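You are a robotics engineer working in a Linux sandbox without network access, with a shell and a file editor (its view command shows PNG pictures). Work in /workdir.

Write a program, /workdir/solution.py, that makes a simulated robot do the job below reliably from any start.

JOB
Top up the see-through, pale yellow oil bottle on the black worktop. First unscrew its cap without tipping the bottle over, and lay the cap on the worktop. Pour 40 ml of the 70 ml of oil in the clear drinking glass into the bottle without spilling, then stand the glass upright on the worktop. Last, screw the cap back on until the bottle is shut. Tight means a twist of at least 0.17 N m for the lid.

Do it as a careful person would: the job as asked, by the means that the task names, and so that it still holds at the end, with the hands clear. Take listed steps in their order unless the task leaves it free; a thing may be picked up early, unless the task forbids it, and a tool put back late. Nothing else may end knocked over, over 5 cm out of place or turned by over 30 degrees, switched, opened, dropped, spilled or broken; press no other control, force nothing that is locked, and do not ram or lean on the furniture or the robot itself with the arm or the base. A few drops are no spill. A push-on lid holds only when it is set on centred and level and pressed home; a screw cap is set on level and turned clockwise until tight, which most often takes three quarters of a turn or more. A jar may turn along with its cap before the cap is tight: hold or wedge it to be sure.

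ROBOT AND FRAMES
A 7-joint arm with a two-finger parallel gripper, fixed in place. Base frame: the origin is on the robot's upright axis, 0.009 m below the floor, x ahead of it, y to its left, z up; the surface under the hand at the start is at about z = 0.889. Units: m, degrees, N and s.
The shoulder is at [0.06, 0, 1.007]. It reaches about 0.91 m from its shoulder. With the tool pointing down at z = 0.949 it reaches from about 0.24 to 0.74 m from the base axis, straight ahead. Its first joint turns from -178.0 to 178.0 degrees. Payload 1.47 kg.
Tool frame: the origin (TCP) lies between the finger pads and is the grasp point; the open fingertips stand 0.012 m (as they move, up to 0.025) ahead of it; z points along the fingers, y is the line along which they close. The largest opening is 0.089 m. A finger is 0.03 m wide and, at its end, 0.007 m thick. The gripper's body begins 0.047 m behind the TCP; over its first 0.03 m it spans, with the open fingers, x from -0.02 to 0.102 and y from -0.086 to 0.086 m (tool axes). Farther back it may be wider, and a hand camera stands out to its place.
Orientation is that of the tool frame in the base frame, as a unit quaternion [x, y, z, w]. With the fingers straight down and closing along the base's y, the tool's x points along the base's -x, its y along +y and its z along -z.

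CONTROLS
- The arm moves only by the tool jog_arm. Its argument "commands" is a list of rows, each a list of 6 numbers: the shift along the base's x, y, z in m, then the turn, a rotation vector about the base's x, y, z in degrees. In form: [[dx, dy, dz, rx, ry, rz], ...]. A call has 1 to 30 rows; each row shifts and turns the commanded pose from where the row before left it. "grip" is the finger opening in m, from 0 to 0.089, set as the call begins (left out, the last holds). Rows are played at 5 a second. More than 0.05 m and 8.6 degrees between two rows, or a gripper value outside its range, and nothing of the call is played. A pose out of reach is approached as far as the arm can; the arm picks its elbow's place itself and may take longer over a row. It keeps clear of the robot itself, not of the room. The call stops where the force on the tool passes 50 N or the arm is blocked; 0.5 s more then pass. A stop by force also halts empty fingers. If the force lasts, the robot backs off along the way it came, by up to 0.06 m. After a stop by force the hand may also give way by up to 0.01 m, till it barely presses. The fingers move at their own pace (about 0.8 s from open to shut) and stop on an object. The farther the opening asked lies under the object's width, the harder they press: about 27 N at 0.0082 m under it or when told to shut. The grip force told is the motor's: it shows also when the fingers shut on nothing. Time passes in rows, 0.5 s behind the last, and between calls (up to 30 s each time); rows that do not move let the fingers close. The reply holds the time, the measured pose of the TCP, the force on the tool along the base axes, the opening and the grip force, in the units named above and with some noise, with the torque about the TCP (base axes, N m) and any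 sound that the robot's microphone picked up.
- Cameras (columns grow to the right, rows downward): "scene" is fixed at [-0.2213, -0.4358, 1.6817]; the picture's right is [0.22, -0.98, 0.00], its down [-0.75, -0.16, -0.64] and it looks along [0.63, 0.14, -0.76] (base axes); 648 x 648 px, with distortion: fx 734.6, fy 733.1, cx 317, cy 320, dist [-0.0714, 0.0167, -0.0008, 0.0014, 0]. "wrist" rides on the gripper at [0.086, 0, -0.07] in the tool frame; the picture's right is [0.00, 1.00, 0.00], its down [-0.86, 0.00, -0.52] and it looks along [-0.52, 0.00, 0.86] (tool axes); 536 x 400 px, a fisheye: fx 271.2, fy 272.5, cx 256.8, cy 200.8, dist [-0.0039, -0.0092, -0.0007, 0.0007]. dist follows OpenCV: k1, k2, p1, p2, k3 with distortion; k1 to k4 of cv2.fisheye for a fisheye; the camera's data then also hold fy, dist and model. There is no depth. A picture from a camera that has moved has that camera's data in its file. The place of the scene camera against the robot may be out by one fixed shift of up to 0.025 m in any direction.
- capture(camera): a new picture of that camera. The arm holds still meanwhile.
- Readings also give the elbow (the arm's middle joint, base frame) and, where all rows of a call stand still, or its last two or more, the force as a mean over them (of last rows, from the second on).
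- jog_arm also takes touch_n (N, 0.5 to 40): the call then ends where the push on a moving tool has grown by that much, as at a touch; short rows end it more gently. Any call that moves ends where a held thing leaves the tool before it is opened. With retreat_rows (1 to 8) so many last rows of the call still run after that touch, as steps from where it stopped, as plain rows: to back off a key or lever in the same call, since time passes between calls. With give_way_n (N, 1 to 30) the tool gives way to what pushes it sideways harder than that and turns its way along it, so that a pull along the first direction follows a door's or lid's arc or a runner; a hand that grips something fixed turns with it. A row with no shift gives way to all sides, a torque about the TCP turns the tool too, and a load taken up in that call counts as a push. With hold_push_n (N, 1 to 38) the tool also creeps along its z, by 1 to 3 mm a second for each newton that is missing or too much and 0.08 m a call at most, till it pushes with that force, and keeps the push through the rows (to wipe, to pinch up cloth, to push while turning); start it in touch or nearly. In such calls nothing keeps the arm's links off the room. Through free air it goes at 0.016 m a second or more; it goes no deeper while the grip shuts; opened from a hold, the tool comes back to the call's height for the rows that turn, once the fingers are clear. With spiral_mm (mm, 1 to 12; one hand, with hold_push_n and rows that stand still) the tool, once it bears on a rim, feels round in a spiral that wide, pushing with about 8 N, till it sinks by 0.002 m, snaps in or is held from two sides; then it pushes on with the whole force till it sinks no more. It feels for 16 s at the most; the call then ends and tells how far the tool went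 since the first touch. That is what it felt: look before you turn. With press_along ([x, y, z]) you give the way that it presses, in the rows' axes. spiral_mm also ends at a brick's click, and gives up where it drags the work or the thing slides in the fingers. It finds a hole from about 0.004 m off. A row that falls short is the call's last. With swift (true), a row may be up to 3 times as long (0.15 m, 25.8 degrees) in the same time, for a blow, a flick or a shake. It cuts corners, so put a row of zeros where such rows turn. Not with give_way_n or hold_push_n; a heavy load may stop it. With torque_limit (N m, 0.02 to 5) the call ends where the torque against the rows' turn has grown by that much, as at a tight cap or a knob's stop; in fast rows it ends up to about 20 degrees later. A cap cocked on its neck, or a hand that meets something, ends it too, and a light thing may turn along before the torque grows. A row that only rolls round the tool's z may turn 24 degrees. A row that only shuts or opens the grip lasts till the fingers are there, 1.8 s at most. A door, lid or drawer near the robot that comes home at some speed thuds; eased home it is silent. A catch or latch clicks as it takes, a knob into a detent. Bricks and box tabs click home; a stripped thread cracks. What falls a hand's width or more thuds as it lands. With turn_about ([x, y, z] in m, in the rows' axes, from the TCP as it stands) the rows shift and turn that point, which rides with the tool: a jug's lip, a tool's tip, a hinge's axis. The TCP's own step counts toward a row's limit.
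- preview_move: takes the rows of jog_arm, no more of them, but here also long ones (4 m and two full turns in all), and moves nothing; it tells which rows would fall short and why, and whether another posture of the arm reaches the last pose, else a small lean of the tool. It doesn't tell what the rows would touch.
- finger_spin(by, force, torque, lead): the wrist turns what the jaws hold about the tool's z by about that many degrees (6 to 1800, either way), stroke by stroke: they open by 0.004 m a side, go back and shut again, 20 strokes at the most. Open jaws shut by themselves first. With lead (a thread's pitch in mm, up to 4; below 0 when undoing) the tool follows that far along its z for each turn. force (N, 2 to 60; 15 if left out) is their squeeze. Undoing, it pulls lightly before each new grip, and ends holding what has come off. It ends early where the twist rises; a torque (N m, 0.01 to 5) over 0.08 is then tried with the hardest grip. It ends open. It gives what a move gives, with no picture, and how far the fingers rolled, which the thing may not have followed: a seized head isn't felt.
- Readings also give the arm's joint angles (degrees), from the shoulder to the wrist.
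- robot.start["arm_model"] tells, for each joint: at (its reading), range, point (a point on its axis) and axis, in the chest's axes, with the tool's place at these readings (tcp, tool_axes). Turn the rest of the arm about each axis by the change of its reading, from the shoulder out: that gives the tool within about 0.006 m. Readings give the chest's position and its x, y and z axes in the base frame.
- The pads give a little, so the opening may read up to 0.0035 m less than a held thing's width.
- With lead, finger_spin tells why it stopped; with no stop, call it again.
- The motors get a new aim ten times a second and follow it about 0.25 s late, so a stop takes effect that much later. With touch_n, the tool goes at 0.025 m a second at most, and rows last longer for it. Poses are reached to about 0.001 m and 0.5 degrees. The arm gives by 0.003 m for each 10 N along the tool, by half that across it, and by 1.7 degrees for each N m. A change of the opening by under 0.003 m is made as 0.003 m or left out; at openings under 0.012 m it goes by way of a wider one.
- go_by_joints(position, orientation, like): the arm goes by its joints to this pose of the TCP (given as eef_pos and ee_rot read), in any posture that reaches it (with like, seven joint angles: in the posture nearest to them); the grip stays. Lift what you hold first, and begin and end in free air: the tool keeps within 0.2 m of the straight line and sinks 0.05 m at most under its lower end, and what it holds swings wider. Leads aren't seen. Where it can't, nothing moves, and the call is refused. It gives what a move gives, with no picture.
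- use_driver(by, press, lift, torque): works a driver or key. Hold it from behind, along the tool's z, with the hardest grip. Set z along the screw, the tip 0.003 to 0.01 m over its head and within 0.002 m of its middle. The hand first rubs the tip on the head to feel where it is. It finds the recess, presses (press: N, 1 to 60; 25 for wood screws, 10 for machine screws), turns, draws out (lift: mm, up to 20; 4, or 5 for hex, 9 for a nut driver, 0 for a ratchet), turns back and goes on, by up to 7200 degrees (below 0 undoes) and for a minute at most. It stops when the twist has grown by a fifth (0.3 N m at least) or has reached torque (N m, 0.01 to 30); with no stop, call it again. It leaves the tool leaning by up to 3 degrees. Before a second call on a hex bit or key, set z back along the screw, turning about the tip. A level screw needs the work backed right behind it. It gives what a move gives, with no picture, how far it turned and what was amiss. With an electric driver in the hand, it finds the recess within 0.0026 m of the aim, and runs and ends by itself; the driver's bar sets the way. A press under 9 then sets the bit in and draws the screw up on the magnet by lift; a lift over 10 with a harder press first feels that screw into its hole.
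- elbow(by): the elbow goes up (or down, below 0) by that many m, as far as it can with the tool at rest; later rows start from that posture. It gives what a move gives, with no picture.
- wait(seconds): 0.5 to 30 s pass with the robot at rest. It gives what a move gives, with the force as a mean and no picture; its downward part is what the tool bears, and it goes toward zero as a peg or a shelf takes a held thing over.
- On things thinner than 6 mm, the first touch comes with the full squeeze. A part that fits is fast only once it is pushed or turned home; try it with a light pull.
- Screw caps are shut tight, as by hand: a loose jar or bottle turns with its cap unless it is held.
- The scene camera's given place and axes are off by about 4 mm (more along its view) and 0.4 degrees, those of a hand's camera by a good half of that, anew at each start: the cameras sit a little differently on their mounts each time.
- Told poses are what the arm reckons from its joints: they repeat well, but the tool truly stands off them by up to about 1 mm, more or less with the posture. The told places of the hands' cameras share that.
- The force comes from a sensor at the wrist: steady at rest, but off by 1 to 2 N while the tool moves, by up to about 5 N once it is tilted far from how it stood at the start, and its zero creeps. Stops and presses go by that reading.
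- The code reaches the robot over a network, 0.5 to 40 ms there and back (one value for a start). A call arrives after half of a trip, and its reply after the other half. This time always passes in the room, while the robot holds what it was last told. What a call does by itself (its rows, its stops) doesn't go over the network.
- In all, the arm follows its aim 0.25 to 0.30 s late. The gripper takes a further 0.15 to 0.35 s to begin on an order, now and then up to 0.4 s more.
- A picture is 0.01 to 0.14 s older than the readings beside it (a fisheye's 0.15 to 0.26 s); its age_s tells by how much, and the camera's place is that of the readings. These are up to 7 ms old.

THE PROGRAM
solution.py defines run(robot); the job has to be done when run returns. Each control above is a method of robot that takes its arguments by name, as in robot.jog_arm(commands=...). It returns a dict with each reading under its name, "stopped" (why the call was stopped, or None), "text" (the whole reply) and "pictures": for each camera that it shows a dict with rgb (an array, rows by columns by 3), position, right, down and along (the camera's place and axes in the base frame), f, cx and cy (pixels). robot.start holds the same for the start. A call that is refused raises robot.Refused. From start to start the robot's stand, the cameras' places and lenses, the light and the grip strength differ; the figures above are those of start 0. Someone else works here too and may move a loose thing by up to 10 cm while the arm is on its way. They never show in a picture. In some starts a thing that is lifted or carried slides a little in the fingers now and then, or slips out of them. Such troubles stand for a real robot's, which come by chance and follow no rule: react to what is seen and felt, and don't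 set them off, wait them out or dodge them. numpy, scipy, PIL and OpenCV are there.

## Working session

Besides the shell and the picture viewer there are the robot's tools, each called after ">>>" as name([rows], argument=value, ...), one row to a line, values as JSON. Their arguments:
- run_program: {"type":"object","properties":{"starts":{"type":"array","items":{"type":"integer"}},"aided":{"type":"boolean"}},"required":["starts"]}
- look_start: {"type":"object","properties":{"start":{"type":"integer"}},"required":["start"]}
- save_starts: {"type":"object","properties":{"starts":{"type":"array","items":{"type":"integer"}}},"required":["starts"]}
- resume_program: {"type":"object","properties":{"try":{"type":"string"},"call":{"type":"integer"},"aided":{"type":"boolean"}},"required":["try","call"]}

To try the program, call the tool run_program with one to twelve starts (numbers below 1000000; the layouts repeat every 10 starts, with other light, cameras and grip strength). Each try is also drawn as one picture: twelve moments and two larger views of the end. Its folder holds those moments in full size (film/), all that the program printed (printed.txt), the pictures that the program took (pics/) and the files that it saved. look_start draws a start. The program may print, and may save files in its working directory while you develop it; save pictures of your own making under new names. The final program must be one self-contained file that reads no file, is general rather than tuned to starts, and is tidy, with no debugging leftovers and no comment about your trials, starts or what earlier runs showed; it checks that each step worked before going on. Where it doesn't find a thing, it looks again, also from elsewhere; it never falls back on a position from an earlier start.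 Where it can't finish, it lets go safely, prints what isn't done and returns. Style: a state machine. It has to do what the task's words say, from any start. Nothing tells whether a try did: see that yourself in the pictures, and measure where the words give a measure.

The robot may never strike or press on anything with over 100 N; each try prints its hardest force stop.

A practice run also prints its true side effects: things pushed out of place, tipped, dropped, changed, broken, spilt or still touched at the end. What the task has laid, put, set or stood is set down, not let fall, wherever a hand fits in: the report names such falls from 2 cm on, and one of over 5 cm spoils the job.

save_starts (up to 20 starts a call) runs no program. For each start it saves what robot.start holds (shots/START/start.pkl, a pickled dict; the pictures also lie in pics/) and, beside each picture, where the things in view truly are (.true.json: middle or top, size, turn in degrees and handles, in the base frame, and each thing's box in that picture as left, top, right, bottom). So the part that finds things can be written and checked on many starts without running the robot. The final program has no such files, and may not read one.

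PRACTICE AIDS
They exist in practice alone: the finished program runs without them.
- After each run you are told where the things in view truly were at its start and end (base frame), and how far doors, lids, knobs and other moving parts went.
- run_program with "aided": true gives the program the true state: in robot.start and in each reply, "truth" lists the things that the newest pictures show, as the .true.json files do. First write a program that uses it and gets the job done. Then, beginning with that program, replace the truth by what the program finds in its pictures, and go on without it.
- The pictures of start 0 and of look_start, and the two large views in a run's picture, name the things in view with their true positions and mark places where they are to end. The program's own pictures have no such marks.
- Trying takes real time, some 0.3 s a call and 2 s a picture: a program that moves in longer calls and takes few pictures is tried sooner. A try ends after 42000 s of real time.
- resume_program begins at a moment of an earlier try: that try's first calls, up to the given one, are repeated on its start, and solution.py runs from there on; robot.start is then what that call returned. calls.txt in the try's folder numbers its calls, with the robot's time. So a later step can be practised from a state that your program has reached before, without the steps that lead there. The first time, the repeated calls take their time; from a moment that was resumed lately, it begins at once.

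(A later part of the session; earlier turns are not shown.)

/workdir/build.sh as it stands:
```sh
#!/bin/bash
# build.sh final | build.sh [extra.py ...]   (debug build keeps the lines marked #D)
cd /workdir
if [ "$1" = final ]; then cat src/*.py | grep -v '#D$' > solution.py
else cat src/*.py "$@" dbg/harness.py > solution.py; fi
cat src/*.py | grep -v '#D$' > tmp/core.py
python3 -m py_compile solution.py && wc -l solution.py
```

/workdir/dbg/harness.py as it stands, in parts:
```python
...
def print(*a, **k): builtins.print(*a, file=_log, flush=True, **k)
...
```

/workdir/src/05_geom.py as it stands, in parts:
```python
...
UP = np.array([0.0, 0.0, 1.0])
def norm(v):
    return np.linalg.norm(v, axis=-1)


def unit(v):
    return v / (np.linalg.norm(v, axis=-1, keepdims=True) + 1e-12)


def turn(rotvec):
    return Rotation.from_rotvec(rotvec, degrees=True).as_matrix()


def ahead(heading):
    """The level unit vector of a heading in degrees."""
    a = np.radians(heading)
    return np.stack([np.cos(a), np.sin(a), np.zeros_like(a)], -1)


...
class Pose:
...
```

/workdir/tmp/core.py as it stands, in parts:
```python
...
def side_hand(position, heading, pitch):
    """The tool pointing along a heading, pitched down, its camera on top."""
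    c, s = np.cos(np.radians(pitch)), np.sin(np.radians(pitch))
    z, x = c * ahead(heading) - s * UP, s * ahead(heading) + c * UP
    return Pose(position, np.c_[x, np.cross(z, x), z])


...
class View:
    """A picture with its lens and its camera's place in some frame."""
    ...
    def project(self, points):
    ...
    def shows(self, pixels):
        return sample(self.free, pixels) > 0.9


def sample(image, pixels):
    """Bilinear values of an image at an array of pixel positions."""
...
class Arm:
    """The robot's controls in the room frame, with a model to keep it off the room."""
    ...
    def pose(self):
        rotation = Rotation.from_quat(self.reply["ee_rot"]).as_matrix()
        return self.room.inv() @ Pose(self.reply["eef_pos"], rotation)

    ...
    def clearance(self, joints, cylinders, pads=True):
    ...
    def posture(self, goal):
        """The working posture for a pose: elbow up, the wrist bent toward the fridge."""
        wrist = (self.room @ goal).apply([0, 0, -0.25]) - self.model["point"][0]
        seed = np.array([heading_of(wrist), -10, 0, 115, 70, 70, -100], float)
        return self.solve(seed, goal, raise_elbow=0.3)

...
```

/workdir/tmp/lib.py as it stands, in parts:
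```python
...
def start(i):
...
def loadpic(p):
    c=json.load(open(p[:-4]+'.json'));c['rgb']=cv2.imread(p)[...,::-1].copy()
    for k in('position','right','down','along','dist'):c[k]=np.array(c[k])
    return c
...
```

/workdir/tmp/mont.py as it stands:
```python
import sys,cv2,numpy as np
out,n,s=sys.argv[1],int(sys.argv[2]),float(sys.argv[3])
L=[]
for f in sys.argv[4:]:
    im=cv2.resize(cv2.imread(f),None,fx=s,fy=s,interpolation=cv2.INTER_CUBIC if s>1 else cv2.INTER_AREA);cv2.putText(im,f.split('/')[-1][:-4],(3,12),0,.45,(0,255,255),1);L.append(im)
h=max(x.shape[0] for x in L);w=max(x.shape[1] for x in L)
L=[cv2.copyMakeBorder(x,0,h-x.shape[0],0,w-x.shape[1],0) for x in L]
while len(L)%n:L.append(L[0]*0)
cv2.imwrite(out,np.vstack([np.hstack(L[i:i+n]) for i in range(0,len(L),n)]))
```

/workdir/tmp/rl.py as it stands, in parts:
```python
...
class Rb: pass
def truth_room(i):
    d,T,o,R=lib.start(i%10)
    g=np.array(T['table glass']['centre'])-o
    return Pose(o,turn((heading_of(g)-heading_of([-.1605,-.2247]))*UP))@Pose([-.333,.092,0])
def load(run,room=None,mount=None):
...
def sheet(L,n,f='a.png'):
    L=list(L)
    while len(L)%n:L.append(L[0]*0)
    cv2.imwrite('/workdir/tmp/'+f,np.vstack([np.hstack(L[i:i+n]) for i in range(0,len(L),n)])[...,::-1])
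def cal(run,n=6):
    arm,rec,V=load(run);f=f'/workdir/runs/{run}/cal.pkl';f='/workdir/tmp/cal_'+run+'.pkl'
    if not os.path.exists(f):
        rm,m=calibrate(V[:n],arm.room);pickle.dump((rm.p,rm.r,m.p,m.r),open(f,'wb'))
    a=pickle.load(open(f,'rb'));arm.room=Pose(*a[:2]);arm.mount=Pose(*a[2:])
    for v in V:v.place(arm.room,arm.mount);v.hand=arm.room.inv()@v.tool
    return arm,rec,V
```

View /workdir/tmp/a.png

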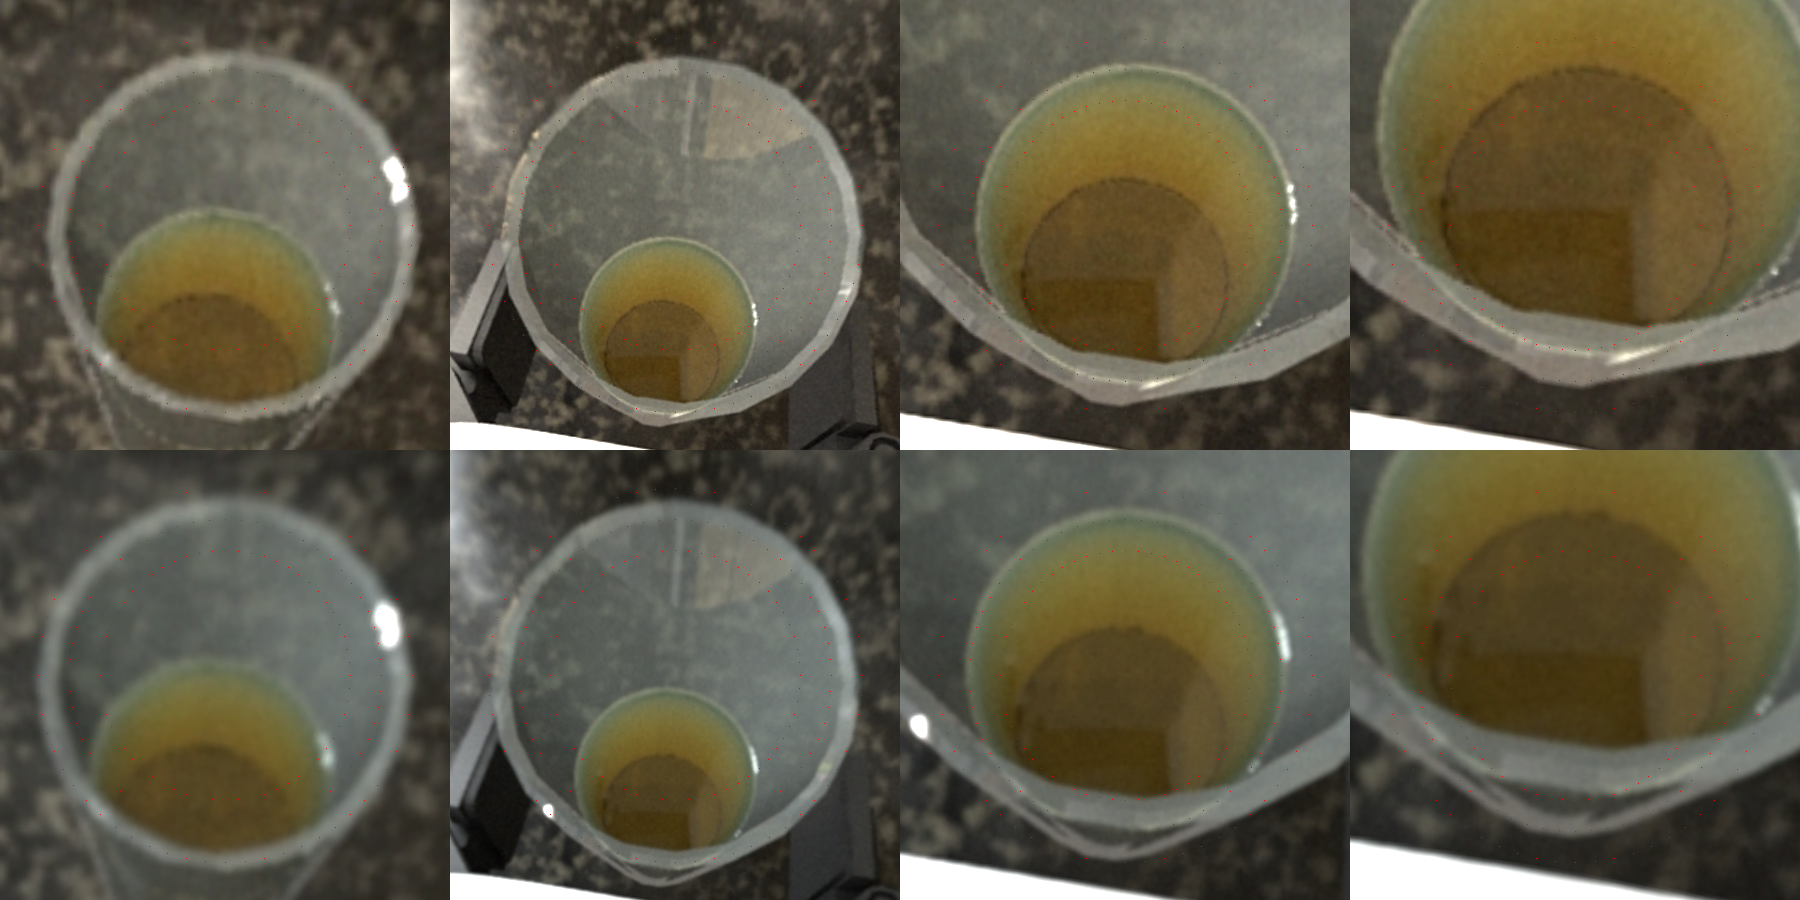

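```bash
cd /workdir && cat > src/30_outline.py <<'E'
# --------------------------------------------------------------------------
# Round things, found by their outlines
# --------------------------------------------------------------------------
def yellow(shade):
    return shade @ np.float32([0.5, 0.5, -1.0])


def any_step(inside, middle, outside):
    return np.hypot((inside - outside).mean(-1), 1.5 * yellow(inside - outside))


def brighter(inside, middle, outside):
    return (inside - outside).mean(-1)


def yellower(inside, middle, outside):
    return 2 * yellow(inside - outside)


def redder(inside, middle, outside):
    return (inside - outside) @ np.float32([1.0, -1.0, 0.0])


def light_line(inside, middle, outside):
    return 2 * (middle.mean(-1) - np.maximum(inside.mean(-1), outside.mean(-1)))


def dark_line(inside, middle, outside):
    return light_line(-inside, -middle, -outside)


class Ring:
    """A circle round a thing's axis; its arc counts both ways from the nearest point."""

    def __init__(self, radius, height, cue, arc=(0, 180), width=0.0, count=16):
        self.radius, self.height, self.cue, self.width = radius, height, cue, width
        angles = np.radians(np.linspace(*arc, 2 * count + 1)[1::2])
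        self.angles = np.r_[angles, -angles]

    def trace(self, distance, above, further):
        return self.radius, self.height, self.angles + 0.02 * further


class Flank:
    """The two silhouette lines of a cone between two (radius, height) pairs."""

    def __init__(self, low, high, cue, count=6):
        samples = np.linspace(low, high, 2 * count + 1)[1::2]
        self.radius, self.height = np.r_[samples, samples].T
        self.side = np.repeat([1, -1], count)
        self.slope = (high[0] - low[0]) / (high[1] - low[1])
        self.cue, self.width = cue, 0.0

    def trace(self, distance, above, further):
        cosine = (self.radius - self.slope * (self.height - above)) / distance
        rise = 0.0005 * further * self.side
        return (self.radius + self.slope * rise, self.height + rise,
                self.side * np.arccos(np.clip(cosine, -1, 1)))


def outline(view, edge, centres, axes, further=0):
    """Points of an edge, for each of several places of its thing."""
    toward = view.pose.p - centres
    above = (toward * axes).sum(-1, keepdims=True)
    toward = toward - above * axes
    radius, height, angle = edge.trace(norm(toward)[:, None], above, further)
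    local = np.broadcast_arrays(radius * np.cos(angle), radius * np.sin(angle), height)
    frames = np.stack([unit(toward), np.cross(axes, unit(toward)), axes], 1)
    return centres[:, None] + np.stack(local, -1) @ frames


def likeness(views, shape, centres, axes):
    """How well the views show a shape at each place, up to 1."""
    total, count, most = 0.0, 0, 0
    for view, edge in itertools.product(views, shape):
        pixels = view.project(outline(view, edge, centres, axes))
        along = unit(view.project(outline(view, edge, centres, axes, 1)) - pixels)
        reach = 1.6 + 0.5 * edge.width * view.focal[0] / norm(view.pose.p - centres)
        out = reach[:, None, None] * np.stack([-along[..., 1], along[..., 0]], -1)
        contrast = edge.cue(*sample(view.shade, np.stack([pixels - out, pixels, pixels + out])))
        seen = view.shows(pixels)
        total = total + (seen * contrast / (np.abs(contrast) + 0.15)).sum(-1)
        count, most = count + seen.sum(-1), most + seen.shape[-1]
    return total / np.maximum(count, 0.6 * most)


def locate(views, shape, guess, shifts=(), leans=()):
    """The pose where a shape fits best, and its likeness there.

    The search reaches as far as each of the shifts, and of the leans of the axis, either way.
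    """
    spans = np.array([np.r_[shift, 0, 0, 0] for shift in shifts]
                     + [np.r_[0, 0, 0, lean] for lean in leans])
    pixel = min(norm(view.pose.p - guess.p) / view.focal[0] for view in views)
    counts = np.ceil((norm(spans[:, :3]) + 0.03 * norm(spans[:, 3:])) / (3 * pixel)).astype(int)

    def best_of(tries, keep):
        scores = np.concatenate([likeness(views, shape, part[:, :3], unit(part[:, 3:]))
                                 for part in np.array_split(tries, len(tries) // 3000 + 1)])
        return [(scores[i], tries[i]) for i in np.argsort(-scores)[:keep]]

    def lattice(sizes):
        return np.array(list(itertools.product(*(range(-n, n + 1) for n in sizes)))) / counts @ spans

    found = best_of(np.r_[guess.p, guess.r[:, 2]] + lattice(counts), 4)
    near = lattice([1] * len(spans))
    for scale in (0.6, 0.5, 0.4, 0.3, 0.2, 0.15, 0.1, 0.07, 0.04):
        found = best_of(np.vstack([place + scale * near for _, place in found]), 3)
    score, place = found[0]
    return Pose(place[:3], lean_onto(guess.r[:, 2], unit(place[3:])) @ guess.r), float(score)


E
python3 - <<'E'
s=open('/workdir/src/05_geom.py').read()
s=s.replace('''def ahead(heading):''','''def lean_onto(start, goal):
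    """The least rotation that takes one unit vector to another."""
    normal = np.cross(start, goal)
    return turn(unit(normal) * np.degrees(np.arctan2(norm(normal), start @ goal)))


def ahead(heading):''')
open('/workdir/src/05_geom.py','w').write(s)
E
./build.sh dbg/x1.py; cd tmp; cat > m12.py <<'E'
from rl import *
X,Y,Z=np.eye(3)
def scan(V,mk,c,rs,zs):
    S=np.array([likeness(V,[mk(r)],np.array([[c[0],c[1],z] for z in zs]),np.tile(UP,(len(zs),1))) for r in rs])
    i,j=np.unravel_index(S.argmax(),S.shape);return f'({1000*rs[i]:.1f},{1000*zs[j]:.1f} s{S.max():.2f})'
A=lambda a,b:np.arange(a,b,.1)/1000
for i in(0,11,12,14,15,17):
    arm,rec,V=cal(f'013_start{i}');G=[V[k] for k in(2,3,4,5,10,11,12,13)]
    p,s=locate(G,[Ring(.028,0,light_line,width=.0025)],Pose([.1725,-.3167,.089]),.004*np.eye(3));c=p.p
    print(i,1000*c,round(s,2),'rim',scan(G[4:],lambda r:Ring(r,0,light_line,width=.0025,count=40),c,A(26,30),A(85,92)),
      'out',scan(G[4:],lambda r:Ring(r,0,brighter,count=40),c,A(26,31),A(85,92)),
      'in',scan(G[4:],lambda r:Ring(r,0,lambda a,b,c:-brighter(a,b,c),count=40),c,A(24,29),A(85,92)),
      'oil',scan([G[4],G[6],G[7]],lambda r:Ring(r,0,light_line,(40,180),width=.001,count=40),c,A(23,27),A(40,55)),
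      'oilside',scan([G[5],G[6]],lambda r:Ring(r,0,any_step,count=40),c,A(23,27),A(40,55)),
      'bot',scan([G[4],G[7]],lambda r:Ring(r,0,dark_line,(50,180),width=.001,count=40),c,A(20,25),A(0,20)),
      'botside',scan([G[5],G[6]],lambda r:Ring(r,0,yellower,(0,75),count=40),c,A(20,25),A(0,20)),
      'foot',scan([G[5],G[6]],lambda r:Ring(r,0,brighter,(0,75),count=40),c,A(22,27),A(-2,3)))
    C=[V[k] for k in(6,7,8,9)]
    p,s=locate(C,[Ring(.0165,0,any_step)],Pose([.333,-.092,.2215]),.004*np.eye(3));c=p.p
    print('   cap',1000*c,round(s,2),'top',scan(C,lambda r:Ring(r,0,any_step,count=40),c,A(15,18),A(218,224)),'bot',scan(C[:1],lambda r:Ring(r,0,brighter,(0,60),count=40),c,A(16.6,16.7),A(200,212)),
     'side',scan(C[:1],lambda r:Flank((r,-.014),(r,-.002),any_step),c,A(15,18),A(221.5,221.6)),
     'body',scan(V[:6],lambda r:Flank((r,.02),(r,.13),any_step),c,A(45,52),A(0,.1)),
     'foot',scan(V[:7]+V[10:],lambda r:Ring(r,0,brighter,(0,70)),c,A(44,52),A(-2,10)),
     [ (z,scan(V[2:6],lambda r:Flank((r-.004*s,z-.004),(r+.004*s,z+.004),yellower),c,A(10,52),A(0,.1))) for z,s in((.13,0),(.14,-.2),(.15,-.6),(.16,-.8),(.17,-.8),(.18,-.7),(.192,0))])
    p,s=locate(V[:6],[Ring(.052,0,redder)],Pose([.153,-.074,.08]),.012*np.eye(3));print('   crock',1000*p.p,s)
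E
python3 m12.py
```

```text
696 solution.py
0 [ 172.9333 -317.88     89.5467] 0.65 rim (28.3,89.6 s0.55) out (29.7,89.9 s0.63) in (27.0,89.6 s0.42) oil (23.8,53.1 s0.01) oilside (24.3,51.4 s0.47) bot (21.9,16.0 s-0.00) botside (21.0,6.9 s0.59) foot (24.9,1.9 s0.27)
   cap [334.12 -94.21 221.91] 0.66 top (16.4,222.0 s0.65) bot (16.6,205.3 s0.57) side (17.2,221.5 s0.74) body (50.5,0.0 s0.76) foot (47.8,1.6 s0.78) [(0.13, '(51.0,0.0 s0.48)'), (0.14, '(50.7,0.0 s0.40)'), (0.15, '(47.3,0.0 s0.31)'), (0.16, '(34.0,0.0 s0.39)'), (0.17, '(23.9,0.0 s0.48)'), (0.18, '(17.0,0.0 s0.46)'), (0.192, '(14.4,0.0 s0.48)')]
   crock [155.34 -76.04  86.72] 0.6175598485509777
11 [ 173.48   -318.1      88.2867] 0.65 rim (28.4,88.2 s0.57) out (29.8,88.5 s0.65) in (26.9,88.2 s0.47) oil (24.2,50.8 s0.07) oilside (24.5,50.0 s0.46) bot (21.7,15.4 s0.03) botside (21.7,9.8 s0.58) foot (24.9,0.2 s0.28)
   cap [333.26 -92.94 219.77] 0.71 top (16.6,219.8 s0.71) bot (16.6,204.3 s0.62) side (17.1,221.5 s0.77) body (50.5,0.0 s0.77) foot (48.9,1.9 s0.80) [(0.13, '(50.8,0.0 s0.49)'), (0.14, '(50.5,0.0 s0.40)'), (0.15, '(45.9,0.0 s0.32)'), (0.16, '(32.0,0.0 s0.38)'), (0.17, '(21.9,0.0 s0.45)'), (0.18, '(16.2,0.0 s0.44)'), (0.192, '(14.3,0.0 s0.44)')]
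   crock [153.81 -76.4   85.49] 0.6146677539335282
12 [ 172.02   -318.0533   88.9533] 0.59 rim (28.3,89.0 s0.53) out (29.8,89.4 s0.61) in (26.8,89.1 s0.43) oil (24.4,51.6 s-0.07) oilside (24.5,50.8 s0.43) bot (21.4,16.8 s-0.04) botside (21.4,7.9 s0.58) foot (24.9,0.8 s0.22)
   cap [332.   -92.56 219.66] 0.68 top (16.8,219.5 s0.70) bot (16.6,204.3 s0.48) side (17.4,221.5 s0.80) body (50.8,0.0 s0.74) foot (49.0,2.0 s0.79) [(0.13, '(51.1,0.0 s0.47)'), (0.14, '(50.3,0.0 s0.37)'), (0.15, '(46.1,0.0 s0.30)'), (0.16, '(29.1,0.0 s0.35)'), (0.17, '(21.8,0.0 s0.42)'), (0.18, '(16.4,0.0 s0.41)'), (0.192, '(14.9,0.0 s0.44)')]
   crock [152.79 -75.98  86.99] 0.5901001658519553
14 [ 173.4333 -316.7533   90.3067] 0.62 rim (28.5,90.4 s0.55) out (29.9,90.7 s0.64) in (27.1,90.3 s0.43) oil (23.4,54.7 s0.02) oilside (24.5,52.1 s0.46) bot (21.8,16.7 s0.01) botside (21.5,8.3 s0.57) foot (25.1,2.6 s0.30)
   cap [333.11 -91.6  222.07] 0.61 top (16.6,222.0 s0.61) bot (16.6,206.4 s0.58) side (17.2,221.5 s0.74) body (50.6,0.0 s0.77) foot (48.9,3.8 s0.79) [(0.13, '(50.8,0.0 s0.47)'), (0.14, '(50.6,0.0 s0.39)'), (0.15, '(36.6,0.0 s0.28)'), (0.16, '(29.3,0.0 s0.34)'), (0.17, '(23.4,0.0 s0.43)'), (0.18, '(17.4,0.0 s0.44)'), (0.192, '(14.1,0.0 s0.49)')]
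   crock [153.54 -74.54  87.14] 0.5972215030970198
15 [ 172.2867 -316.4667   88.4133] 0.58 rim (28.5,88.3 s0.55) out (29.9,88.6 s0.64) in (27.0,88.2 s0.45) oil (24.5,50.5 s-0.08) oilside (24.6,50.1 s0.44) bot (22.5,12.1 s-0.04) botside (21.9,9.3 s0.57) foot (22.0,2.9 s0.26)
   cap [331.51 -91.1  219.62] 0.69 top (16.8,219.5 s0.71) bot (16.6,204.6 s0.57) side (17.3,221.5 s0.81) body (50.5,0.0 s0.76) foot (49.2,3.1 s0.78) [(0.13, '(50.9,0.0 s0.46)'), (0.14, '(50.3,0.0 s0.37)'), (0.15, '(45.5,0.0 s0.29)'), (0.16, '(32.8,0.0 s0.36)'), (0.17, '(22.0,0.0 s0.43)'), (0.18, '(16.1,0.0 s0.42)'), (0.192, '(14.8,0.0 s0.43)')]
   crock [152.58 -74.51  86.51] 0.5967084477456768
17 [ 172.12   -317.7333   89.46  ] 0.65 rim (28.2,89.4 s0.54) out (29.7,89.9 s0.62) in (26.5,89.5 s0.44) oil (24.4,52.1 s-0.06) oilside (24.4,51.5 s0.44) bot (21.6,16.7 s-0.04) botside (21.7,10.5 s0.58) foot (24.8,1.3 s0.26)
   cap [333.15 -93.03 221.28] 0.64 top (16.7,220.5 s0.64) bot (16.6,204.9 s0.59) side (17.5,221.5 s0.80) body (50.7,0.0 s0.76) foot (49.4,2.8 s0.78) [(0.13, '(51.1,0.0 s0.47)'), (0.14, '(50.4,0.0 s0.40)'), (0.15, '(46.3,0.0 s0.29)'), (0.16, '(31.9,0.0 s0.34)'), (0.17, '(21.8,0.0 s0.40)'), (0.18, '(16.0,0.0 s0.41)'), (0.192, '(14.2,0.0 s0.43)')]
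   crock [153.66 -76.1   85.97] 0.592925087699677
```

```bash
cd /workdir/tmp && cat > m13.py <<'E'
from rl import *
X,Y,Z=np.eye(3)
RIM=[Ring(.0284,0,light_line,width=.0028,count=20),Ring(.0297,0,brighter,(30,180))]
bore=lambda d:.027-.068*d
L=[]
def strip(v,g):
    ds=np.arange(.025,.07,.0002);ph=np.arange(-180,180,.8)
    e=Ring(0,0,None);P=[]
    for d in ds:
        e.radius,e.height,e.angles=bore(d),-d,np.radians(ph+180);P.append(outline(v,e,g.p[None],g.r[None,:,2])[0])
    im=sample(v.rgb,v.project(np.array(P)));L.append(np.clip(2*im,0,255).astype(np.uint8))
    o=''
    for cue,w in((yellower,0),(light_line,.001),(lambda a,b,c:2*(b-(a+c)/2).mean(-1),.0008),(lambda a,b,c:2*(b-(a+c)/2).mean(-1)+yellow(b-c),.0008)):
        s=np.array([likeness([v],[Ring(bore(d),-d,cue,(70,180),w,30)],g.p[None],g.r[None,:,2])[0] for d in ds]);k=s.argmax()
        o+=f' {1000*ds[k]:.1f} {s[k]:.2f}/{s[abs(ds-ds[k])>.004].max():.2f} |'
    return o
for i in(0,11,12,14,15,17):
    arm,rec,V=cal(f'013_start{i}')
    for k in(13,14,15):
        v=V[k];t=time.time();g,s=locate([v],RIM,Pose(v.hand.p+.0475*UP),[.005*X,.005*Y,.015*Z]);t=time.time()-t
        g2,s2=locate([v],RIM,g,.001*np.eye(3),[.06*X,.06*Y])
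        print(i,k,(1000*(g.p-v.hand.p)).round(1),round(s,2),round(t,1),np.degrees(g2.r[:2,2]).round(1),round(s2,2),strip(v,g))
d,T,o,R=lib.start(1);arm,rec,V=cal('012_start1')
for k in(103,140,217):
    v=View(lib.loadpic(f'/workdir/runs/011_start1/pics/{k:03d}_wrist.png')).place(arm.room,arm.mount)
    g,s=locate([v],RIM,Pose([.1725,-.3167,.0895]),.006*np.eye(3));print(k,g.p,s,strip(v,g))
sheet(L[1:18:3]+L[-2:],4)
E
python3 m13.py
```

```text
0 13 [ 0.9 -0.1 47.5] 0.7 0.2 [ 1.4 -1.6] 0.71  43.4 0.56/0.52 | 38.6 0.47/-0.09 | 38.4 0.66/0.28 | 38.6 0.70/0.37 |
0 14 [ 0.9 -0.2 47.6] 0.7 0.2 [-1.3 -1.1] 0.74  44.2 0.60/0.52 | 38.6 0.53/-0.09 | 38.6 0.65/0.33 | 38.6 0.68/0.46 |
0 15 [ 0.8 -1.8 38.6] 0.7 0.2 [3.3 3.4] 0.73  43.8 0.61/0.53 | 38.2 0.61/-0.02 | 38.0 0.72/0.11 | 38.2 0.75/0.42 |
11 13 [-0.2 -0.4 47.7] 0.69 0.1 [ 0.  -0.2] 0.69  43.2 0.59/0.53 | 38.4 0.62/-0.11 | 38.4 0.72/0.41 | 38.4 0.74/0.40 |
11 14 [ 0.7 -0.9 48. ] 0.69 0.1 [ 0.  -2.1] 0.71  42.2 0.54/0.53 | 37.8 0.54/0.03 | 37.8 0.62/0.37 | 38.2 0.66/0.44 |
11 15 [ 0.3 -0.9 47.7] 0.69 0.1 [ 1.  -1.2] 0.72  42.8 0.55/0.51 | 38.0 0.54/-0.00 | 38.0 0.63/0.31 | 38.0 0.67/0.44 |
12 13 [-0.6 -1.3 48.2] 0.67 0.1 [-0.5 -0.1] 0.67  43.4 0.57/0.54 | 38.2 0.40/-0.10 | 38.2 0.62/0.27 | 38.2 0.67/0.36 |
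12 14 [ 0.  -1.2 48. ] 0.66 0.1 [1. 0.] 0.69  42.8 0.58/0.51 | 38.0 0.50/0.00 | 38.0 0.60/0.29 | 38.0 0.64/0.43 |
12 15 [-0.1 -1.3 47.8] 0.67 0.1 [0.9 0.2] 0.71  43.0 0.57/0.52 | 38.0 0.48/0.01 | 38.0 0.59/0.21 | 38.0 0.64/0.43 |
14 13 [ 1.4 -0.9 48.4] 0.68 0.1 [ 0.6 -1.6] 0.71  43.0 0.58/0.54 | 38.6 0.61/-0.13 | 38.4 0.71/0.31 | 38.4 0.74/0.38 |
14 14 [ 0.6 -1.4 48.6] 0.69 0.1 [1.7 0.1] 0.7  42.6 0.52/0.50 | 38.4 0.57/0.02 | 38.4 0.63/0.23 | 38.4 0.66/0.43 |
14 15 [ 0.5 -1.5 48.6] 0.71 0.1 [1.3 0.2] 0.72  42.6 0.53/0.50 | 38.2 0.54/0.05 | 38.2 0.62/0.17 | 38.2 0.65/0.44 |
15 13 [ 0.2 -1.1 47.6] 0.69 0.1 [-0.3 -0.6] 0.69  43.4 0.58/0.53 | 38.2 0.45/-0.14 | 38.2 0.65/0.33 | 38.2 0.69/0.35 |
15 14 [ 0.  -1.  47.4] 0.69 0.1 [ 0.3 -0. ] 0.69  43.4 0.56/0.51 | 38.0 0.50/0.04 | 38.0 0.60/0.34 | 38.0 0.64/0.45 |
15 15 [ 0.2 -0.8 47.3] 0.68 0.1 [ 0.6 -1.6] 0.68  42.4 0.55/0.52 | 38.2 0.50/0.04 | 38.2 0.62/0.25 | 38.2 0.66/0.44 |
17 13 [ 1.1 -0.7 48.9] 0.69 0.1 [-0.5 -0.1] 0.7  43.2 0.57/0.54 | 38.4 0.38/-0.10 | 38.2 0.63/0.30 | 38.2 0.67/0.36 |
17 14 [ 0.7 -0.4 48.8] 0.72 0.1 [ 0.  -0.4] 0.72  42.8 0.55/0.52 | 38.2 0.50/-0.01 | 38.2 0.62/0.31 | 38.2 0.66/0.42 |
17 15 [ 0.6 -0.3 48.6] 0.69 0.1 [ 0.1 -0.1] 0.69  42.4 0.55/0.52 | 38.2 0.48/0.01 | 38.2 0.61/0.24 | 38.2 0.65/0.43 |
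103 [ 0.1743 -0.3162  0.0903] 0.6651094224717882  42.8 0.56/0.51 | 38.4 0.39/-0.15 | 38.2 0.61/0.28 | 38.2 0.66/0.33 |
140 [ 0.1729 -0.3177  0.09  ] 0.6658667458428277  43.2 0.58/0.52 | 38.6 0.43/-0.16 | 38.4 0.64/0.32 | 38.4 0.69/0.35 |
217 [ 0.1735 -0.3171  0.0901] 0.6601043277316623  62.0 0.54/0.48 | 58.0 0.38/-0.11 | 57.6 0.57/0.05 | 57.6 0.62/0.33 |
```

View /workdir/tmp/a.png

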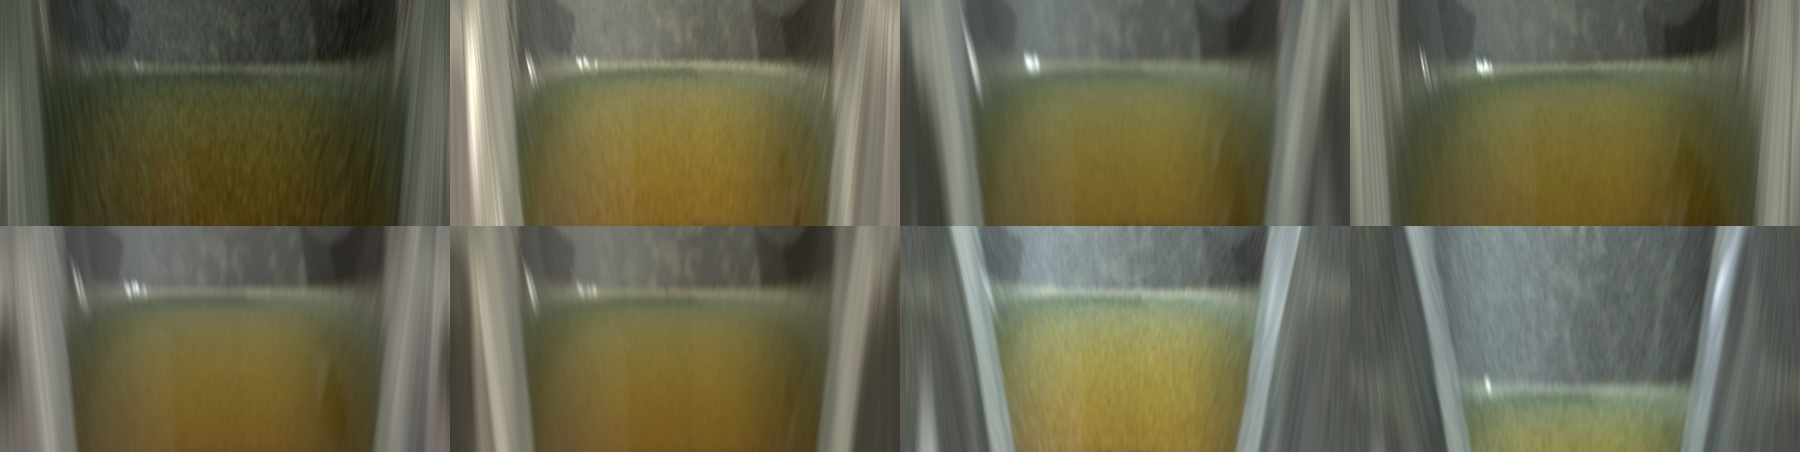

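```bash
cd /workdir/tmp
cat e3.py e4.py e5.py; cut -c1-190 ../runs/009_start1/log.txt | head -50; cat > m14.py <<'E'
from rl import *
for i in (0,1,2,3,8):
    d,T,o,R=lib.start(i);rb=Rb();rb.start=d;arm=Arm(rb);arm.room=truth_room(i)
    for b in((.333,-.092),(.43,-.092),(.333,-.19),(.26,-.16)):
        cyl=[(.153,-.074,.052,.103),(.1725,-.3167,.03,.09)];o=f'{i} {b}'
        for P,z in((15,.224),(22,.227)):
            o+=f' | P{P}'
            for h in range(20,121,10):
                j=arm.posture(side_hand([*b,z],h,P));o+='   x' if j is None or not(j[5]>10 and 0<j[4]<170) else f'{1000*arm.clearance(j,cyl):4.0f}'
        print(o)
E
python3 m14.py
```

```text
def run(robot):
    a=A(robot);sh=a.show;a.show=lambda *x:None
    a.hub()
    P=25
    a.go([-.12,-.12,.28],tool(45,P))
    a.go([-.06,-.03,.24],tool(30,P),grip=.05)
    z=.222
    a.go([0,0,z],tool(30,P),step=.015);a.go([0,0,z],tool(30,P))
    for k in range(14):
        a.jog([0]*6,grip=0)
        if k==0:
            a.jog([[0]*6]*10+[[0,0,0,0,0,1]]*10,hold_push_n=36,press_along=[0,0,-1])
            a.jog([[0,0,0,0,0,2.5]]*20,hold_push_n=36,press_along=[0,0,-1])
        else: a.jog([[0]*6]*3+[[0,0,0,0,0,5]]*12,hold_push_n=8,press_along=[0,0,-1])
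        a.st()
        a.jog([[0]*6]*8,hold_push_n=1,press_along=[0,0,-1])
        a.jog([[0,0,.002,0,0,0]]*3+[[0]*6]*3);T=a.st();print(a.last['mean force'],a.last['joint angles'])
        if T['olive oil bottle']['foot_top_z'][0]<a.o[2]+.0005 and T['lid']['centre'][2]-T['olive oil bottle']['centre'][2]>.108: break
        a.jog([[0,0,-.002,0,0,0]]*3)
        a.jog([0]*6,grip=0.05);T=a.st()
        c=a.R.inv().apply(np.array(T['lid']['centre'])-a.o)+[0,0,.008]
        a.go(c,tool(30,P));print('back',a.last['joint angles'])
    a.jog([[0,0,.01,0,0,0]]*3);a.pic('scene',());a.pic(names=())
    a.go([-.05,-.05,.27],tool(45,P));a.pic();a.pic('scene',())
def run(robot):
    a=A(robot);sh=a.show;a.show=lambda *x:None
    a.hub();P=20
    a.go([-.12,-.12,.28],tool(45,P))
    a.go([-.06,-.03,.24],tool(35,P),grip=.05)
    z=.222
    a.go([0,0,z],tool(35,P),step=.015);a.go([0,0,z],tool(35,P))
    a.jog([0]*6,grip=0);a.st()
    print('plain rows')
    for i in range(4):
        a.jog([[0,0,-.001,0,0,0]]);a.st()
    a.last=robot.wait(seconds=2);a.st()
    a.jog([[0]*6]*5);a.st()
    H=dict(hold_push_n=38,press_along=[0,0,-1])
    a.jog([[0]*6]*10,**H);a.st()
    for w,n in((5,3),(3,4),(2,5),(1,10),(.5,10),(.5,10)):
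        print('rate',w);a.jog([[0,0,0,0,0,w]]*n,**H);a.st()
    for w,n in((-5,5),(-3,4),(-2,5),(-1,10),(-.5,10)):
        print('rate',w);a.jog([[0,0,0,0,0,w]]*n,**H);a.st()
    print('wait');a.last=robot.wait(seconds=1);a.st()
    a.jog([[0]*6]*5);a.st()
    a.jog([[0]*6]*5);a.st()
    a.jog([0]*6,grip=0.05);a.st()
def run(robot):
    a=A(robot,[0.627, 0.128, 0.87],-3)
    a.show()
    a.jog([[0,0,.003,0,0,0]]*10);a.show()
    a.go(a.p-[0,0,.001],tool(45,25));a.st()
    a.jog([[0,0,.003,0,0,0]]*10);a.show()
    a.pic('scene',());a.pic(names=())
    a.go([-.04,-.04,.25],tool(45,25));a.pic();a.pic('scene',())
    a.go([-.05,-.05,.19],tool(45,0));a.pic();a.pic('scene',())
F [ 5.2  1.3 38.2] M [-0.14  0.12 -0.11] [  2.4  -1.8 222.5] 0.0331 27.6    oli [  3.  -2. 109.] y5.0 t0 lid [  3.  -2. 214.] y57.0 t0
F [-0.2  0.9 -0.9] M [-0.1  -0.03 -0.02] [ -0.1  -0.2 228.4] 0.0331 27.9    oli [ -3.  -2. 115.] y2.0 t2 lid [  0.   0. 220.] y57.0 t2
[-0.16, 0.9, -0.82] [14.7, 21.0, -30.5, 90.3, 72.7, 95.0, -112.3]
F [-0.2  0.9  0.4] M [-0.12 -0.03 -0.03] [ -0.2  -0.3 222.5] 0.0499 0.0    oli [ -6.  -3. 109.] y2.0 t0 lid [ -6.  -3. 214.] y57.0 t0
back [32.5, -8.8, -16.0, 125.7, 100.6, 8.6, -107.5]
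F [-0.9  2.5  8.6] M [-0.1   0.17 -0.07] [ -5.9  -0.9 222.5] 0.0329 27.8    oli [ -6.  -0. 109.] y8.0 t0 lid [ -6.  -1. 215.] y117.0 t0
F [-0.3  1.  -0.7] M [-0.13 -0.03 -0.03] [ -5.4  -2.9 227.7] 0.0329 27.9    oli [ -6.  -3. 115.] y8.0 t0 lid [ -6.  -3. 220.] y117.0 t0
[-0.16, 0.99, -0.77] [13.7, 19.6, -29.2, 91.9, 71.9, 94.4, -113.3]
F [-0.4  1.2  0.8] M [-0.19 -0.03 -0.04] [ -5.6  -2.7 222.5] 0.0499 0.0    oli [ -5.  -2. 109.] y8.0 t0 lid [ -5.  -2. 215.] y117.0 t0
back [30.8, -8.7, -14.4, 125.6, 98.4, 8.7, -104.8]
F [-1.2  2.2  8.4] M [-0.24  0.18 -0.07] [ -5.2  -1.  224. ] 0.0331 27.6    oli [ -5.  -0. 109.] y15.0 t0 lid [ -5.  -0. 216.] y177.0 t0
F [-0.3  0.9 -0.9] M [-0.11 -0.04 -0.05] [ -4.8  -2.  230.6] 0.0331 27.8    oli [ -4.  -1. 116.] y15.0 t0 lid [ -5.  -1. 222.] y177.0 t0
[-0.26, 0.95, -0.87] [12.5, 19.4, -27.5, 91.6, 71.3, 93.9, -112.7]
F [-0.1  1.2  0.6] M [-0.16 -0.02  0.  ] [ -5.6  -1.8 224.1] 0.0499 0.1    oli [ -4.  -0. 109.] y15.0 t0 lid [ -4.  -0. 215.] y177.0 t0
back [29.3, -8.2, -12.9, 125.2, 99.8, 9.1, -105.9]
F [-0.5  3.  10.1] M [-0.09  0.17 -0.12] [ -3.4   1.1 224.2] 0.0329 27.6    oli [ -3.   1. 109.] y28.0 t0 lid [ -3.   1. 216.] y-123.0 t0
F [-0.1  0.9 -0.8] M [-0.13 -0.03 -0.02] [ -3.8   0.  230. ] 0.0329 27.4    oli [ -3.  -0. 115.] y28.0 t0 lid [ -4.  -0. 222.] y-123.0 t0
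[-0.19, 0.98, -0.65] [11.4, 19.4, -25.8, 91.1, 70.7, 93.4, -112.3]
F [-0.2  0.7  0.6] M [-0.14 -0.03 -0.02] [ -3.7  -0.7 224.6] 0.0499 0.2    oli [ -3.  -1. 109.] y28.0 t0 lid [ -3.  -1. 216.] y-123.0 t0
back [27.9, -8.0, -11.4, 124.9, 101.5, 8.7, -107.1]
F [-1.1  2.5  9.7] M [-0.08  0.21 -0.06] [ -2.7   0.4 223.3] 0.0329 27.9    oli [ -3.  -0. 109.] y42.0 t0 lid [ -3.  -0. 216.] y-63.0 t0
F [-0.2  0.9 -1.2] M [-0.07 -0.01 -0.03] [ -2.4  -0.8 228.8] 0.0329 27.5    oli [ -3.  -1. 114.] y42.0 t0 lid [ -3.  -1. 222.] y-63.0 t0
[-0.21, 0.97, -1.03] [10.0, 19.5, -24.2, 91.2, 70.6, 93.0, -112.3]
F [-0.4  1.   0.5] M [-0.13 -0.04 -0.04] [ -2.4  -0.6 223.4] 0.0499 0.2    oli [ -2.  -2. 109.] y42.0 t0 lid [ -2.  -2. 216.] y-63.0 t0
back [26.2, -8.0, -10.0, 125.0, 99.3, 9.1, -105.1]
F [-0.3  2.1  7.9] M [-0.18 -0.02 -0.06] [ -2.6  -1.5 223.7] 0.0331 28.5    oli [ -2.  -0. 109.] y49.0 t0 lid [ -3.  -0. 217.] y-3.0 t0
F [-0.4  1.1  0.4] M [-0.11 -0.03 -0.06] [ -3.   -2.7 230.6] 0.0331 28.2    oli [ -2.  -0. 109.] y49.0 t0 lid [ -3.  -1. 223.] y-3.0 t0
[-0.17, 1.16, 0.37] [8.7, 19.2, -22.9, 91.1, 70.3, 93.0, -112.1]
    [-0.003  -0.0002  0.109 ] {'name': 'olive oil bottle', 'yaw': 49.0, 'tilt': 0, 'foot_top_z': [0.87, 1.089]}
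    [-0.1605 -0.2247  0.045 ] {'name': 'table glass', 'yaw': -3.0, 'tilt': 0, 'foot_top_z': [0.87, 0.96]}
    [-0.0059 -0.0023  0.228 ] {'name': 'lid', 'yaw': -4.0, 'tilt': 3, 'foot_top_z': [1.089, 1.107]}
0 (0.333, -0.092) | P15  27  37  41  46  52  59  52  47  54   x   x | P22   x  37  40  45  51  50  30  21  27   x   x
0 (0.43, -0.092) | P15   x  37  41  46  52  55  61   x   x   x   x | P22   x  37  40  38  31  32   x   x   x   x   x
0 (0.333, -0.19) | P15  61  61  61  61  61  61  52  50   x   x   x | P22  52  52  52  52  52  49  29  22   x   x   x
0 (0.26, -0.16) | P15  78  76  73  70  67  65  62  61  44  45   x | P22  64  62  60  58  56  54  53  44  19  15   x
1 (0.333, -0.092) | P15  27  38  41  46  52  59  42  38  38  41  47 | P22   x  37  40  45  52  43  21  12  12  12  18
1 (0.43, -0.092) | P15   x  37  41  43  41  43  45  49  46   x   x | P22   x  37  34  26  21  20  21  23   x   x   x
1 (0.333, -0.19) | P15  60  61  61  61  61  58  41  37  38  41   x | P22  52  52  52  52  52  40  18  10  10  12   x
1 (0.26, -0.16) | P15  79  76  73  70  67  64  62  52  34  31  31 | P22   x  62  61  58  56  54  53  35  10   3   2
2 (0.333, -0.092) | P15   x  37  41  46  52  59  47  42  44  47   x | P22   x   x  40  45  52  49  27  17  17  20   x
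2 (0.43, -0.092) | P15   x  37  41  46  45  48  51  53   x   x   x | P22   x   x  40  34  27  27  27  31   x   x   x
2 (0.333, -0.19) | P15  61  61  61  61  61  61  45  40  42  46   x | P22   x  52  52  52  52  46  23  14  14  17   x
2 (0.26, -0.16) | P15   x  76  73  70  67  64  63  57  39  36  37 | P22   x   x  60  58  56  54  53  42  16   8   8
3 (0.333, -0.092) | P15   x  37  41  46  52  59  53  48  54   x   x | P22   x  37  40  45  51  52  31  22  27   x   x
3 (0.43, -0.092) | P15   x  37  41  46  52  56  61   x   x   x   x | P22   x  37  40  41  33  34  43   x   x   x   x
3 (0.333, -0.19) | P15  60  61  61  61  61  61  52  49   x   x   x | P22  52  52  52  52  52  50  29  22   x   x   x
3 (0.26, -0.16) | P15  79  76  73  70  67  65  62  61  45  44   x | P22   x  62  60  58  56  54  53  45  21  15   x
8 (0.333, -0.092) | P15  27  38  41  46  52  59  41  35  35  36  23 | P22   x  37  40  45  52  42  19  11   9   8   9
8 (0.43, -0.092) | P15   x  37  41  40  39  41  42  33  29   x   x | P22   x  32  31  23  19  18  17  17  17   x   x
8 (0.333, -0.19) | P15  60  61  61  61  61  56  39  34  34  35  34 | P22  52  52  52  52  52  39  15   7   6   6   7
8 (0.26, -0.16) | P15  78  76  73  70  67  64  62  50  31  28  28 | P22   x  62  61  58  56  54  53  34   7   0  -1
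```

```bash
cd /workdir/tmp && cut -c1-150 ../runs/008_start1/log.txt; cat > m15.py <<'E'
from rl import *
for i in(0,11,12,14,15,17):
    arm,rec,V=load(f'013_start{i}');print(i,max(r.get('grip_force',0) for r in rec))
    for a,r in zip(rec,rec[1:]):
        if r['call']=='capture' and r['tag']=='b':print('   ',(np.array(a['mean force'])@arm.room.r).round(1),(np.array(a['moment'])@arm.room.r).round(2),end='')
    print()
print(rec[2]['text'])
E
python3 m15.py; cd ..; python3 tmp/mont.py tmp/a.png 3 1.1 runs/011_start1/pics/{143,147,162,169,173,178,090,092,094}_wrist.png
```

```text
F [ 0.5 -0.8  1. ] M [-0.04  0.15  0.11] [  0.1   0.8 221.8] 0.0331 27.9    oli [ -1.  -0. 109.] y-3.0 t0 lid [ -1.   1. 214.] y-3.0 t0
plain rows
F [ 0.8 -1.1  3.2] M [-0.04  0.18  0.14] [  0.1   0.7 221.8] 0.0331 28.2    oli [ -1.  -0. 109.] y-3.0 t0 lid [ -1.  -0. 214.] y-3.0 t0
F [ 0.3 -1.   5.1] M [-0.05  0.18  0.11] [  0.1   0.7 221.8] 0.0331 28.1    oli [ -1.  -0. 109.] y-3.0 t0 lid [ -1.  -0. 214.] y-3.0 t0
F [ 0.1 -1.1  6.6] M [-0.06  0.23  0.12] [  0.1   0.7 221.8] 0.0331 27.5    oli [ -1.  -0. 109.] y-3.0 t0 lid [ -1.  -0. 214.] y-3.0 t0
F [ 0.1 -1.3  8.6] M [-0.15  0.31  0.13] [  0.1   0.6 221.8] 0.0331 27.1    oli [ -1.  -0. 109.] y-3.0 t0 lid [ -1.  -0. 214.] y-3.0 t0
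F [-0.2 -1.2  8.4] M [-0.13  0.28  0.11] [  0.1   0.6 221.8] 0.0331 27.8    oli [ -1.  -0. 109.] y-3.0 t0 lid [ -1.  -0. 214.] y-3.0 t0
F [-0.1 -1.3  8.4] M [-0.11  0.26  0.12] [  0.1   0.7 221.8] 0.0331 28.1    oli [ -1.  -0. 109.] y-3.0 t0 lid [ -1.  -0. 214.] y-3.0 t0
F [-5.8 -3.8 38.6] M [-0.14  0.38  0.14] [  1.2   1.  221.7] 0.0331 28.0    oli [ -0.   1. 109.] y-3.0 t0 lid [  1.   1. 214.] y-3.0 t0
rate 5
F [ 4.6  1.  37.3] M [ 0.05  0.14 -0.16] [  4.7   0.4 221.6] 0.0329 28.2    oli [  4.   0. 109.] y11.0 t0 lid [  4.   0. 214.] y12.0 t0
rate 3
F [ 2.2  2.9 38. ] M [ 0.13  0.1  -0.27] [  3.8   1.4 221.6] 0.0331 27.6    oli [  4.   1. 109.] y14.0 t0 lid [  4.   1. 214.] y24.0 t0
rate 2
F [ 3.2  3.9 36.6] M [ 0.08  0.09 -0.18] [  3.3   1.8 221.6] 0.0331 28.2    oli [  3.   1. 109.] y15.0 t0 lid [  3.   1. 214.] y34.0 t0
rate 1
F [ 4.4  5.1 38.3] M [ 0.02  0.16 -0.07] [  2.3   2.1 221.4] 0.0331 27.6    oli [  2.   2. 109.] y17.0 t0 lid [  2.   2. 214.] y44.0 t0
rate 0.5
F [ 4.4  5.2 39.2] M [ 0.06  0.13 -0.07] [  1.2   2.1 221.7] 0.0331 28.1    oli [  2.   2. 109.] y17.0 t0 lid [  2.   1. 214.] y49.0 t0
rate 0.5
F [ 4.8  4.6 38.2] M [ 0.08  0.04 -0.11] [  0.7   1.9 221.8] 0.0331 27.7    oli [  1.   2. 109.] y18.0 t0 lid [  1.   1. 214.] y54.0 t0
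rate -5
F [-0.1  3.3 39.2] M [-0.28  0.2   0.23] [  2.4   2.3 221.3] 0.0331 28.0    oli [  2.   2. 109.] y17.0 t0 lid [  2.   2. 214.] y30.0 t0
rate -3
F [-1.7  1.6 39.2] M [-0.25  0.25  0.34] [  2.7   2.2 221.1] 0.0331 28.0    oli [  2.   2. 109.] y17.0 t0 lid [  2.   2. 214.] y18.0 t0
rate -2
F [ 2.1 -1.3 36.5] M [-0.13  0.15  0.54] [  3.6   1.  220.3] 0.0331 27.5    oli [  3.   0. 109.] y11.0 t0 lid [  3.   0. 214.] y11.0 t0
rate -1
F [-0.  -3.  36.1] M [-0.03  0.06  0.49] [  2.5   0.9 218.4] 0.0324 27.9    oli [  2.   1. 109.] y6.0 t0 lid [  2.   1. 214.] y6.0 t0
rate -0.5
F [-0.8 -2.9 37. ] M [-0.04  0.08  0.55] [  2.    2.7 218.4] 0.0329 27.8    oli [  2.   2. 109.] y2.0 t0 lid [  2.   2. 214.] y2.0 t0
wait
F [-0.9 -2.4 36.7] M [-0.05  0.07  0.43] [  2.    2.8 218.4] 0.0329 28.4    oli [  2.   3. 109.] y2.0 t0 lid [  2.   3. 214.] y2.0 t0
F [-1.8 -2.2 36.7] M [-0.05  0.08  0.37] [  2.    2.8 218.4] 0.0329 28.0    oli [  2.   3. 109.] y2.0 t0 lid [  2.   3. 214.] y2.0 t0
F [-1.8 -2.3 36.6] M [-0.05  0.07  0.3 ] [  2.    2.8 218.4] 0.0329 27.9    oli [  2.   3. 109.] y2.0 t0 lid [  2.   3. 214.] y1.0 t0
F [ 0.7 -1.   0.9] M [-0.02  0.13  0.17] [  2.1   3.  218.4] 0.0497 0.1    oli [  2.   3. 109.] y2.0 t0 lid [  2.   3. 214.] y1.0 t0
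0 26.9
    [ 0.4 -0.  -0.2] [ 0.   -0.01  0.03]    [ 0.1  0.4 -0.1] [-0.04  0.01 -0.01]    [0.1 0.3 0.1] [-0.05  0.02  0.  ]    [ 0.1  0.4 -0. ] [-0.02  0.01  0.02]
11 28.2
    [-0.4 -3.  -1. ] [ 0.2  -0.11  0.28]    [-0.2 -2.9 -0.9] [ 0.18 -0.11  0.29]    [-0.2 -2.6 -0.8] [ 0.21 -0.03  0.11]    [-0.6 -1.3 -1.5] [ 0.26  0.01 -0.09]
12 28.0
    [-0.4 -0.2  0. ] [ 0.01 -0.    0.  ]    [-0.3 -0.   0. ] [ 0.02 -0.01 -0.02]    [-0.3 -0.2 -0.1] [ 0.04 -0.01 -0.02]    [-0.1 -0.2 -0.2] [ 0.04 -0.   -0.03]
14 27.8
    [ 0.8 -2.5  0.3] [0.04 0.05 0.35]    [ 0.5 -2.6  0.2] [0.06 0.04 0.36]    [ 0.3 -1.8 -0. ] [ 0.07 -0.01  0.13]    [-0.1 -0.7 -0.4] [ 0.07 -0.01  0.  ]
15 28.2
    [-2.3  2.2 -4. ] [ 0.24 -0.55 -0.44]    [-2.4  2.2 -4.1] [ 0.25 -0.57 -0.44]    [-2.1  1.9 -4.5] [ 0.46 -0.31 -0.38]    [-1.3  1.7 -4.3] [ 0.49  0.02 -0.16]
17 27.7
    [ 1.6 -0.5  2.1] [-0.2   0.34  0.37]    [ 1.5 -0.2  2. ] [-0.2   0.32  0.34]    [ 1.5 -0.2  0.6] [-0.09  0.08  0.35]    [ 1.1  0.4 -0.5] [-0.04  0.02  0.27]
clock: 2.7
eef_pos: [0.2804, 0.1911, 1.2956]
ee_rot: [0.0, 1.0, 0.0, 0.0]
ft_force: [0.1, -0.4, -0.2]
mean force: [0.23, -0.34, -0.08]
moment: [0.05, 0.03, 0.0]
opening: 0.0889
grip_force: 0.0
joint angles: [51.4, -18.1, -6.7, 77.5, -2.3, 120.5, -136.1]
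elbow: [0.0391, -0.0358, 1.3021]
chest position: [-0.0001, -0.0, 1.0069]
chest axes: [[1.0, 0.0, 0.0], [0.0, 1.0, 0.0], [0.0, 0.0, 1.0]]
```

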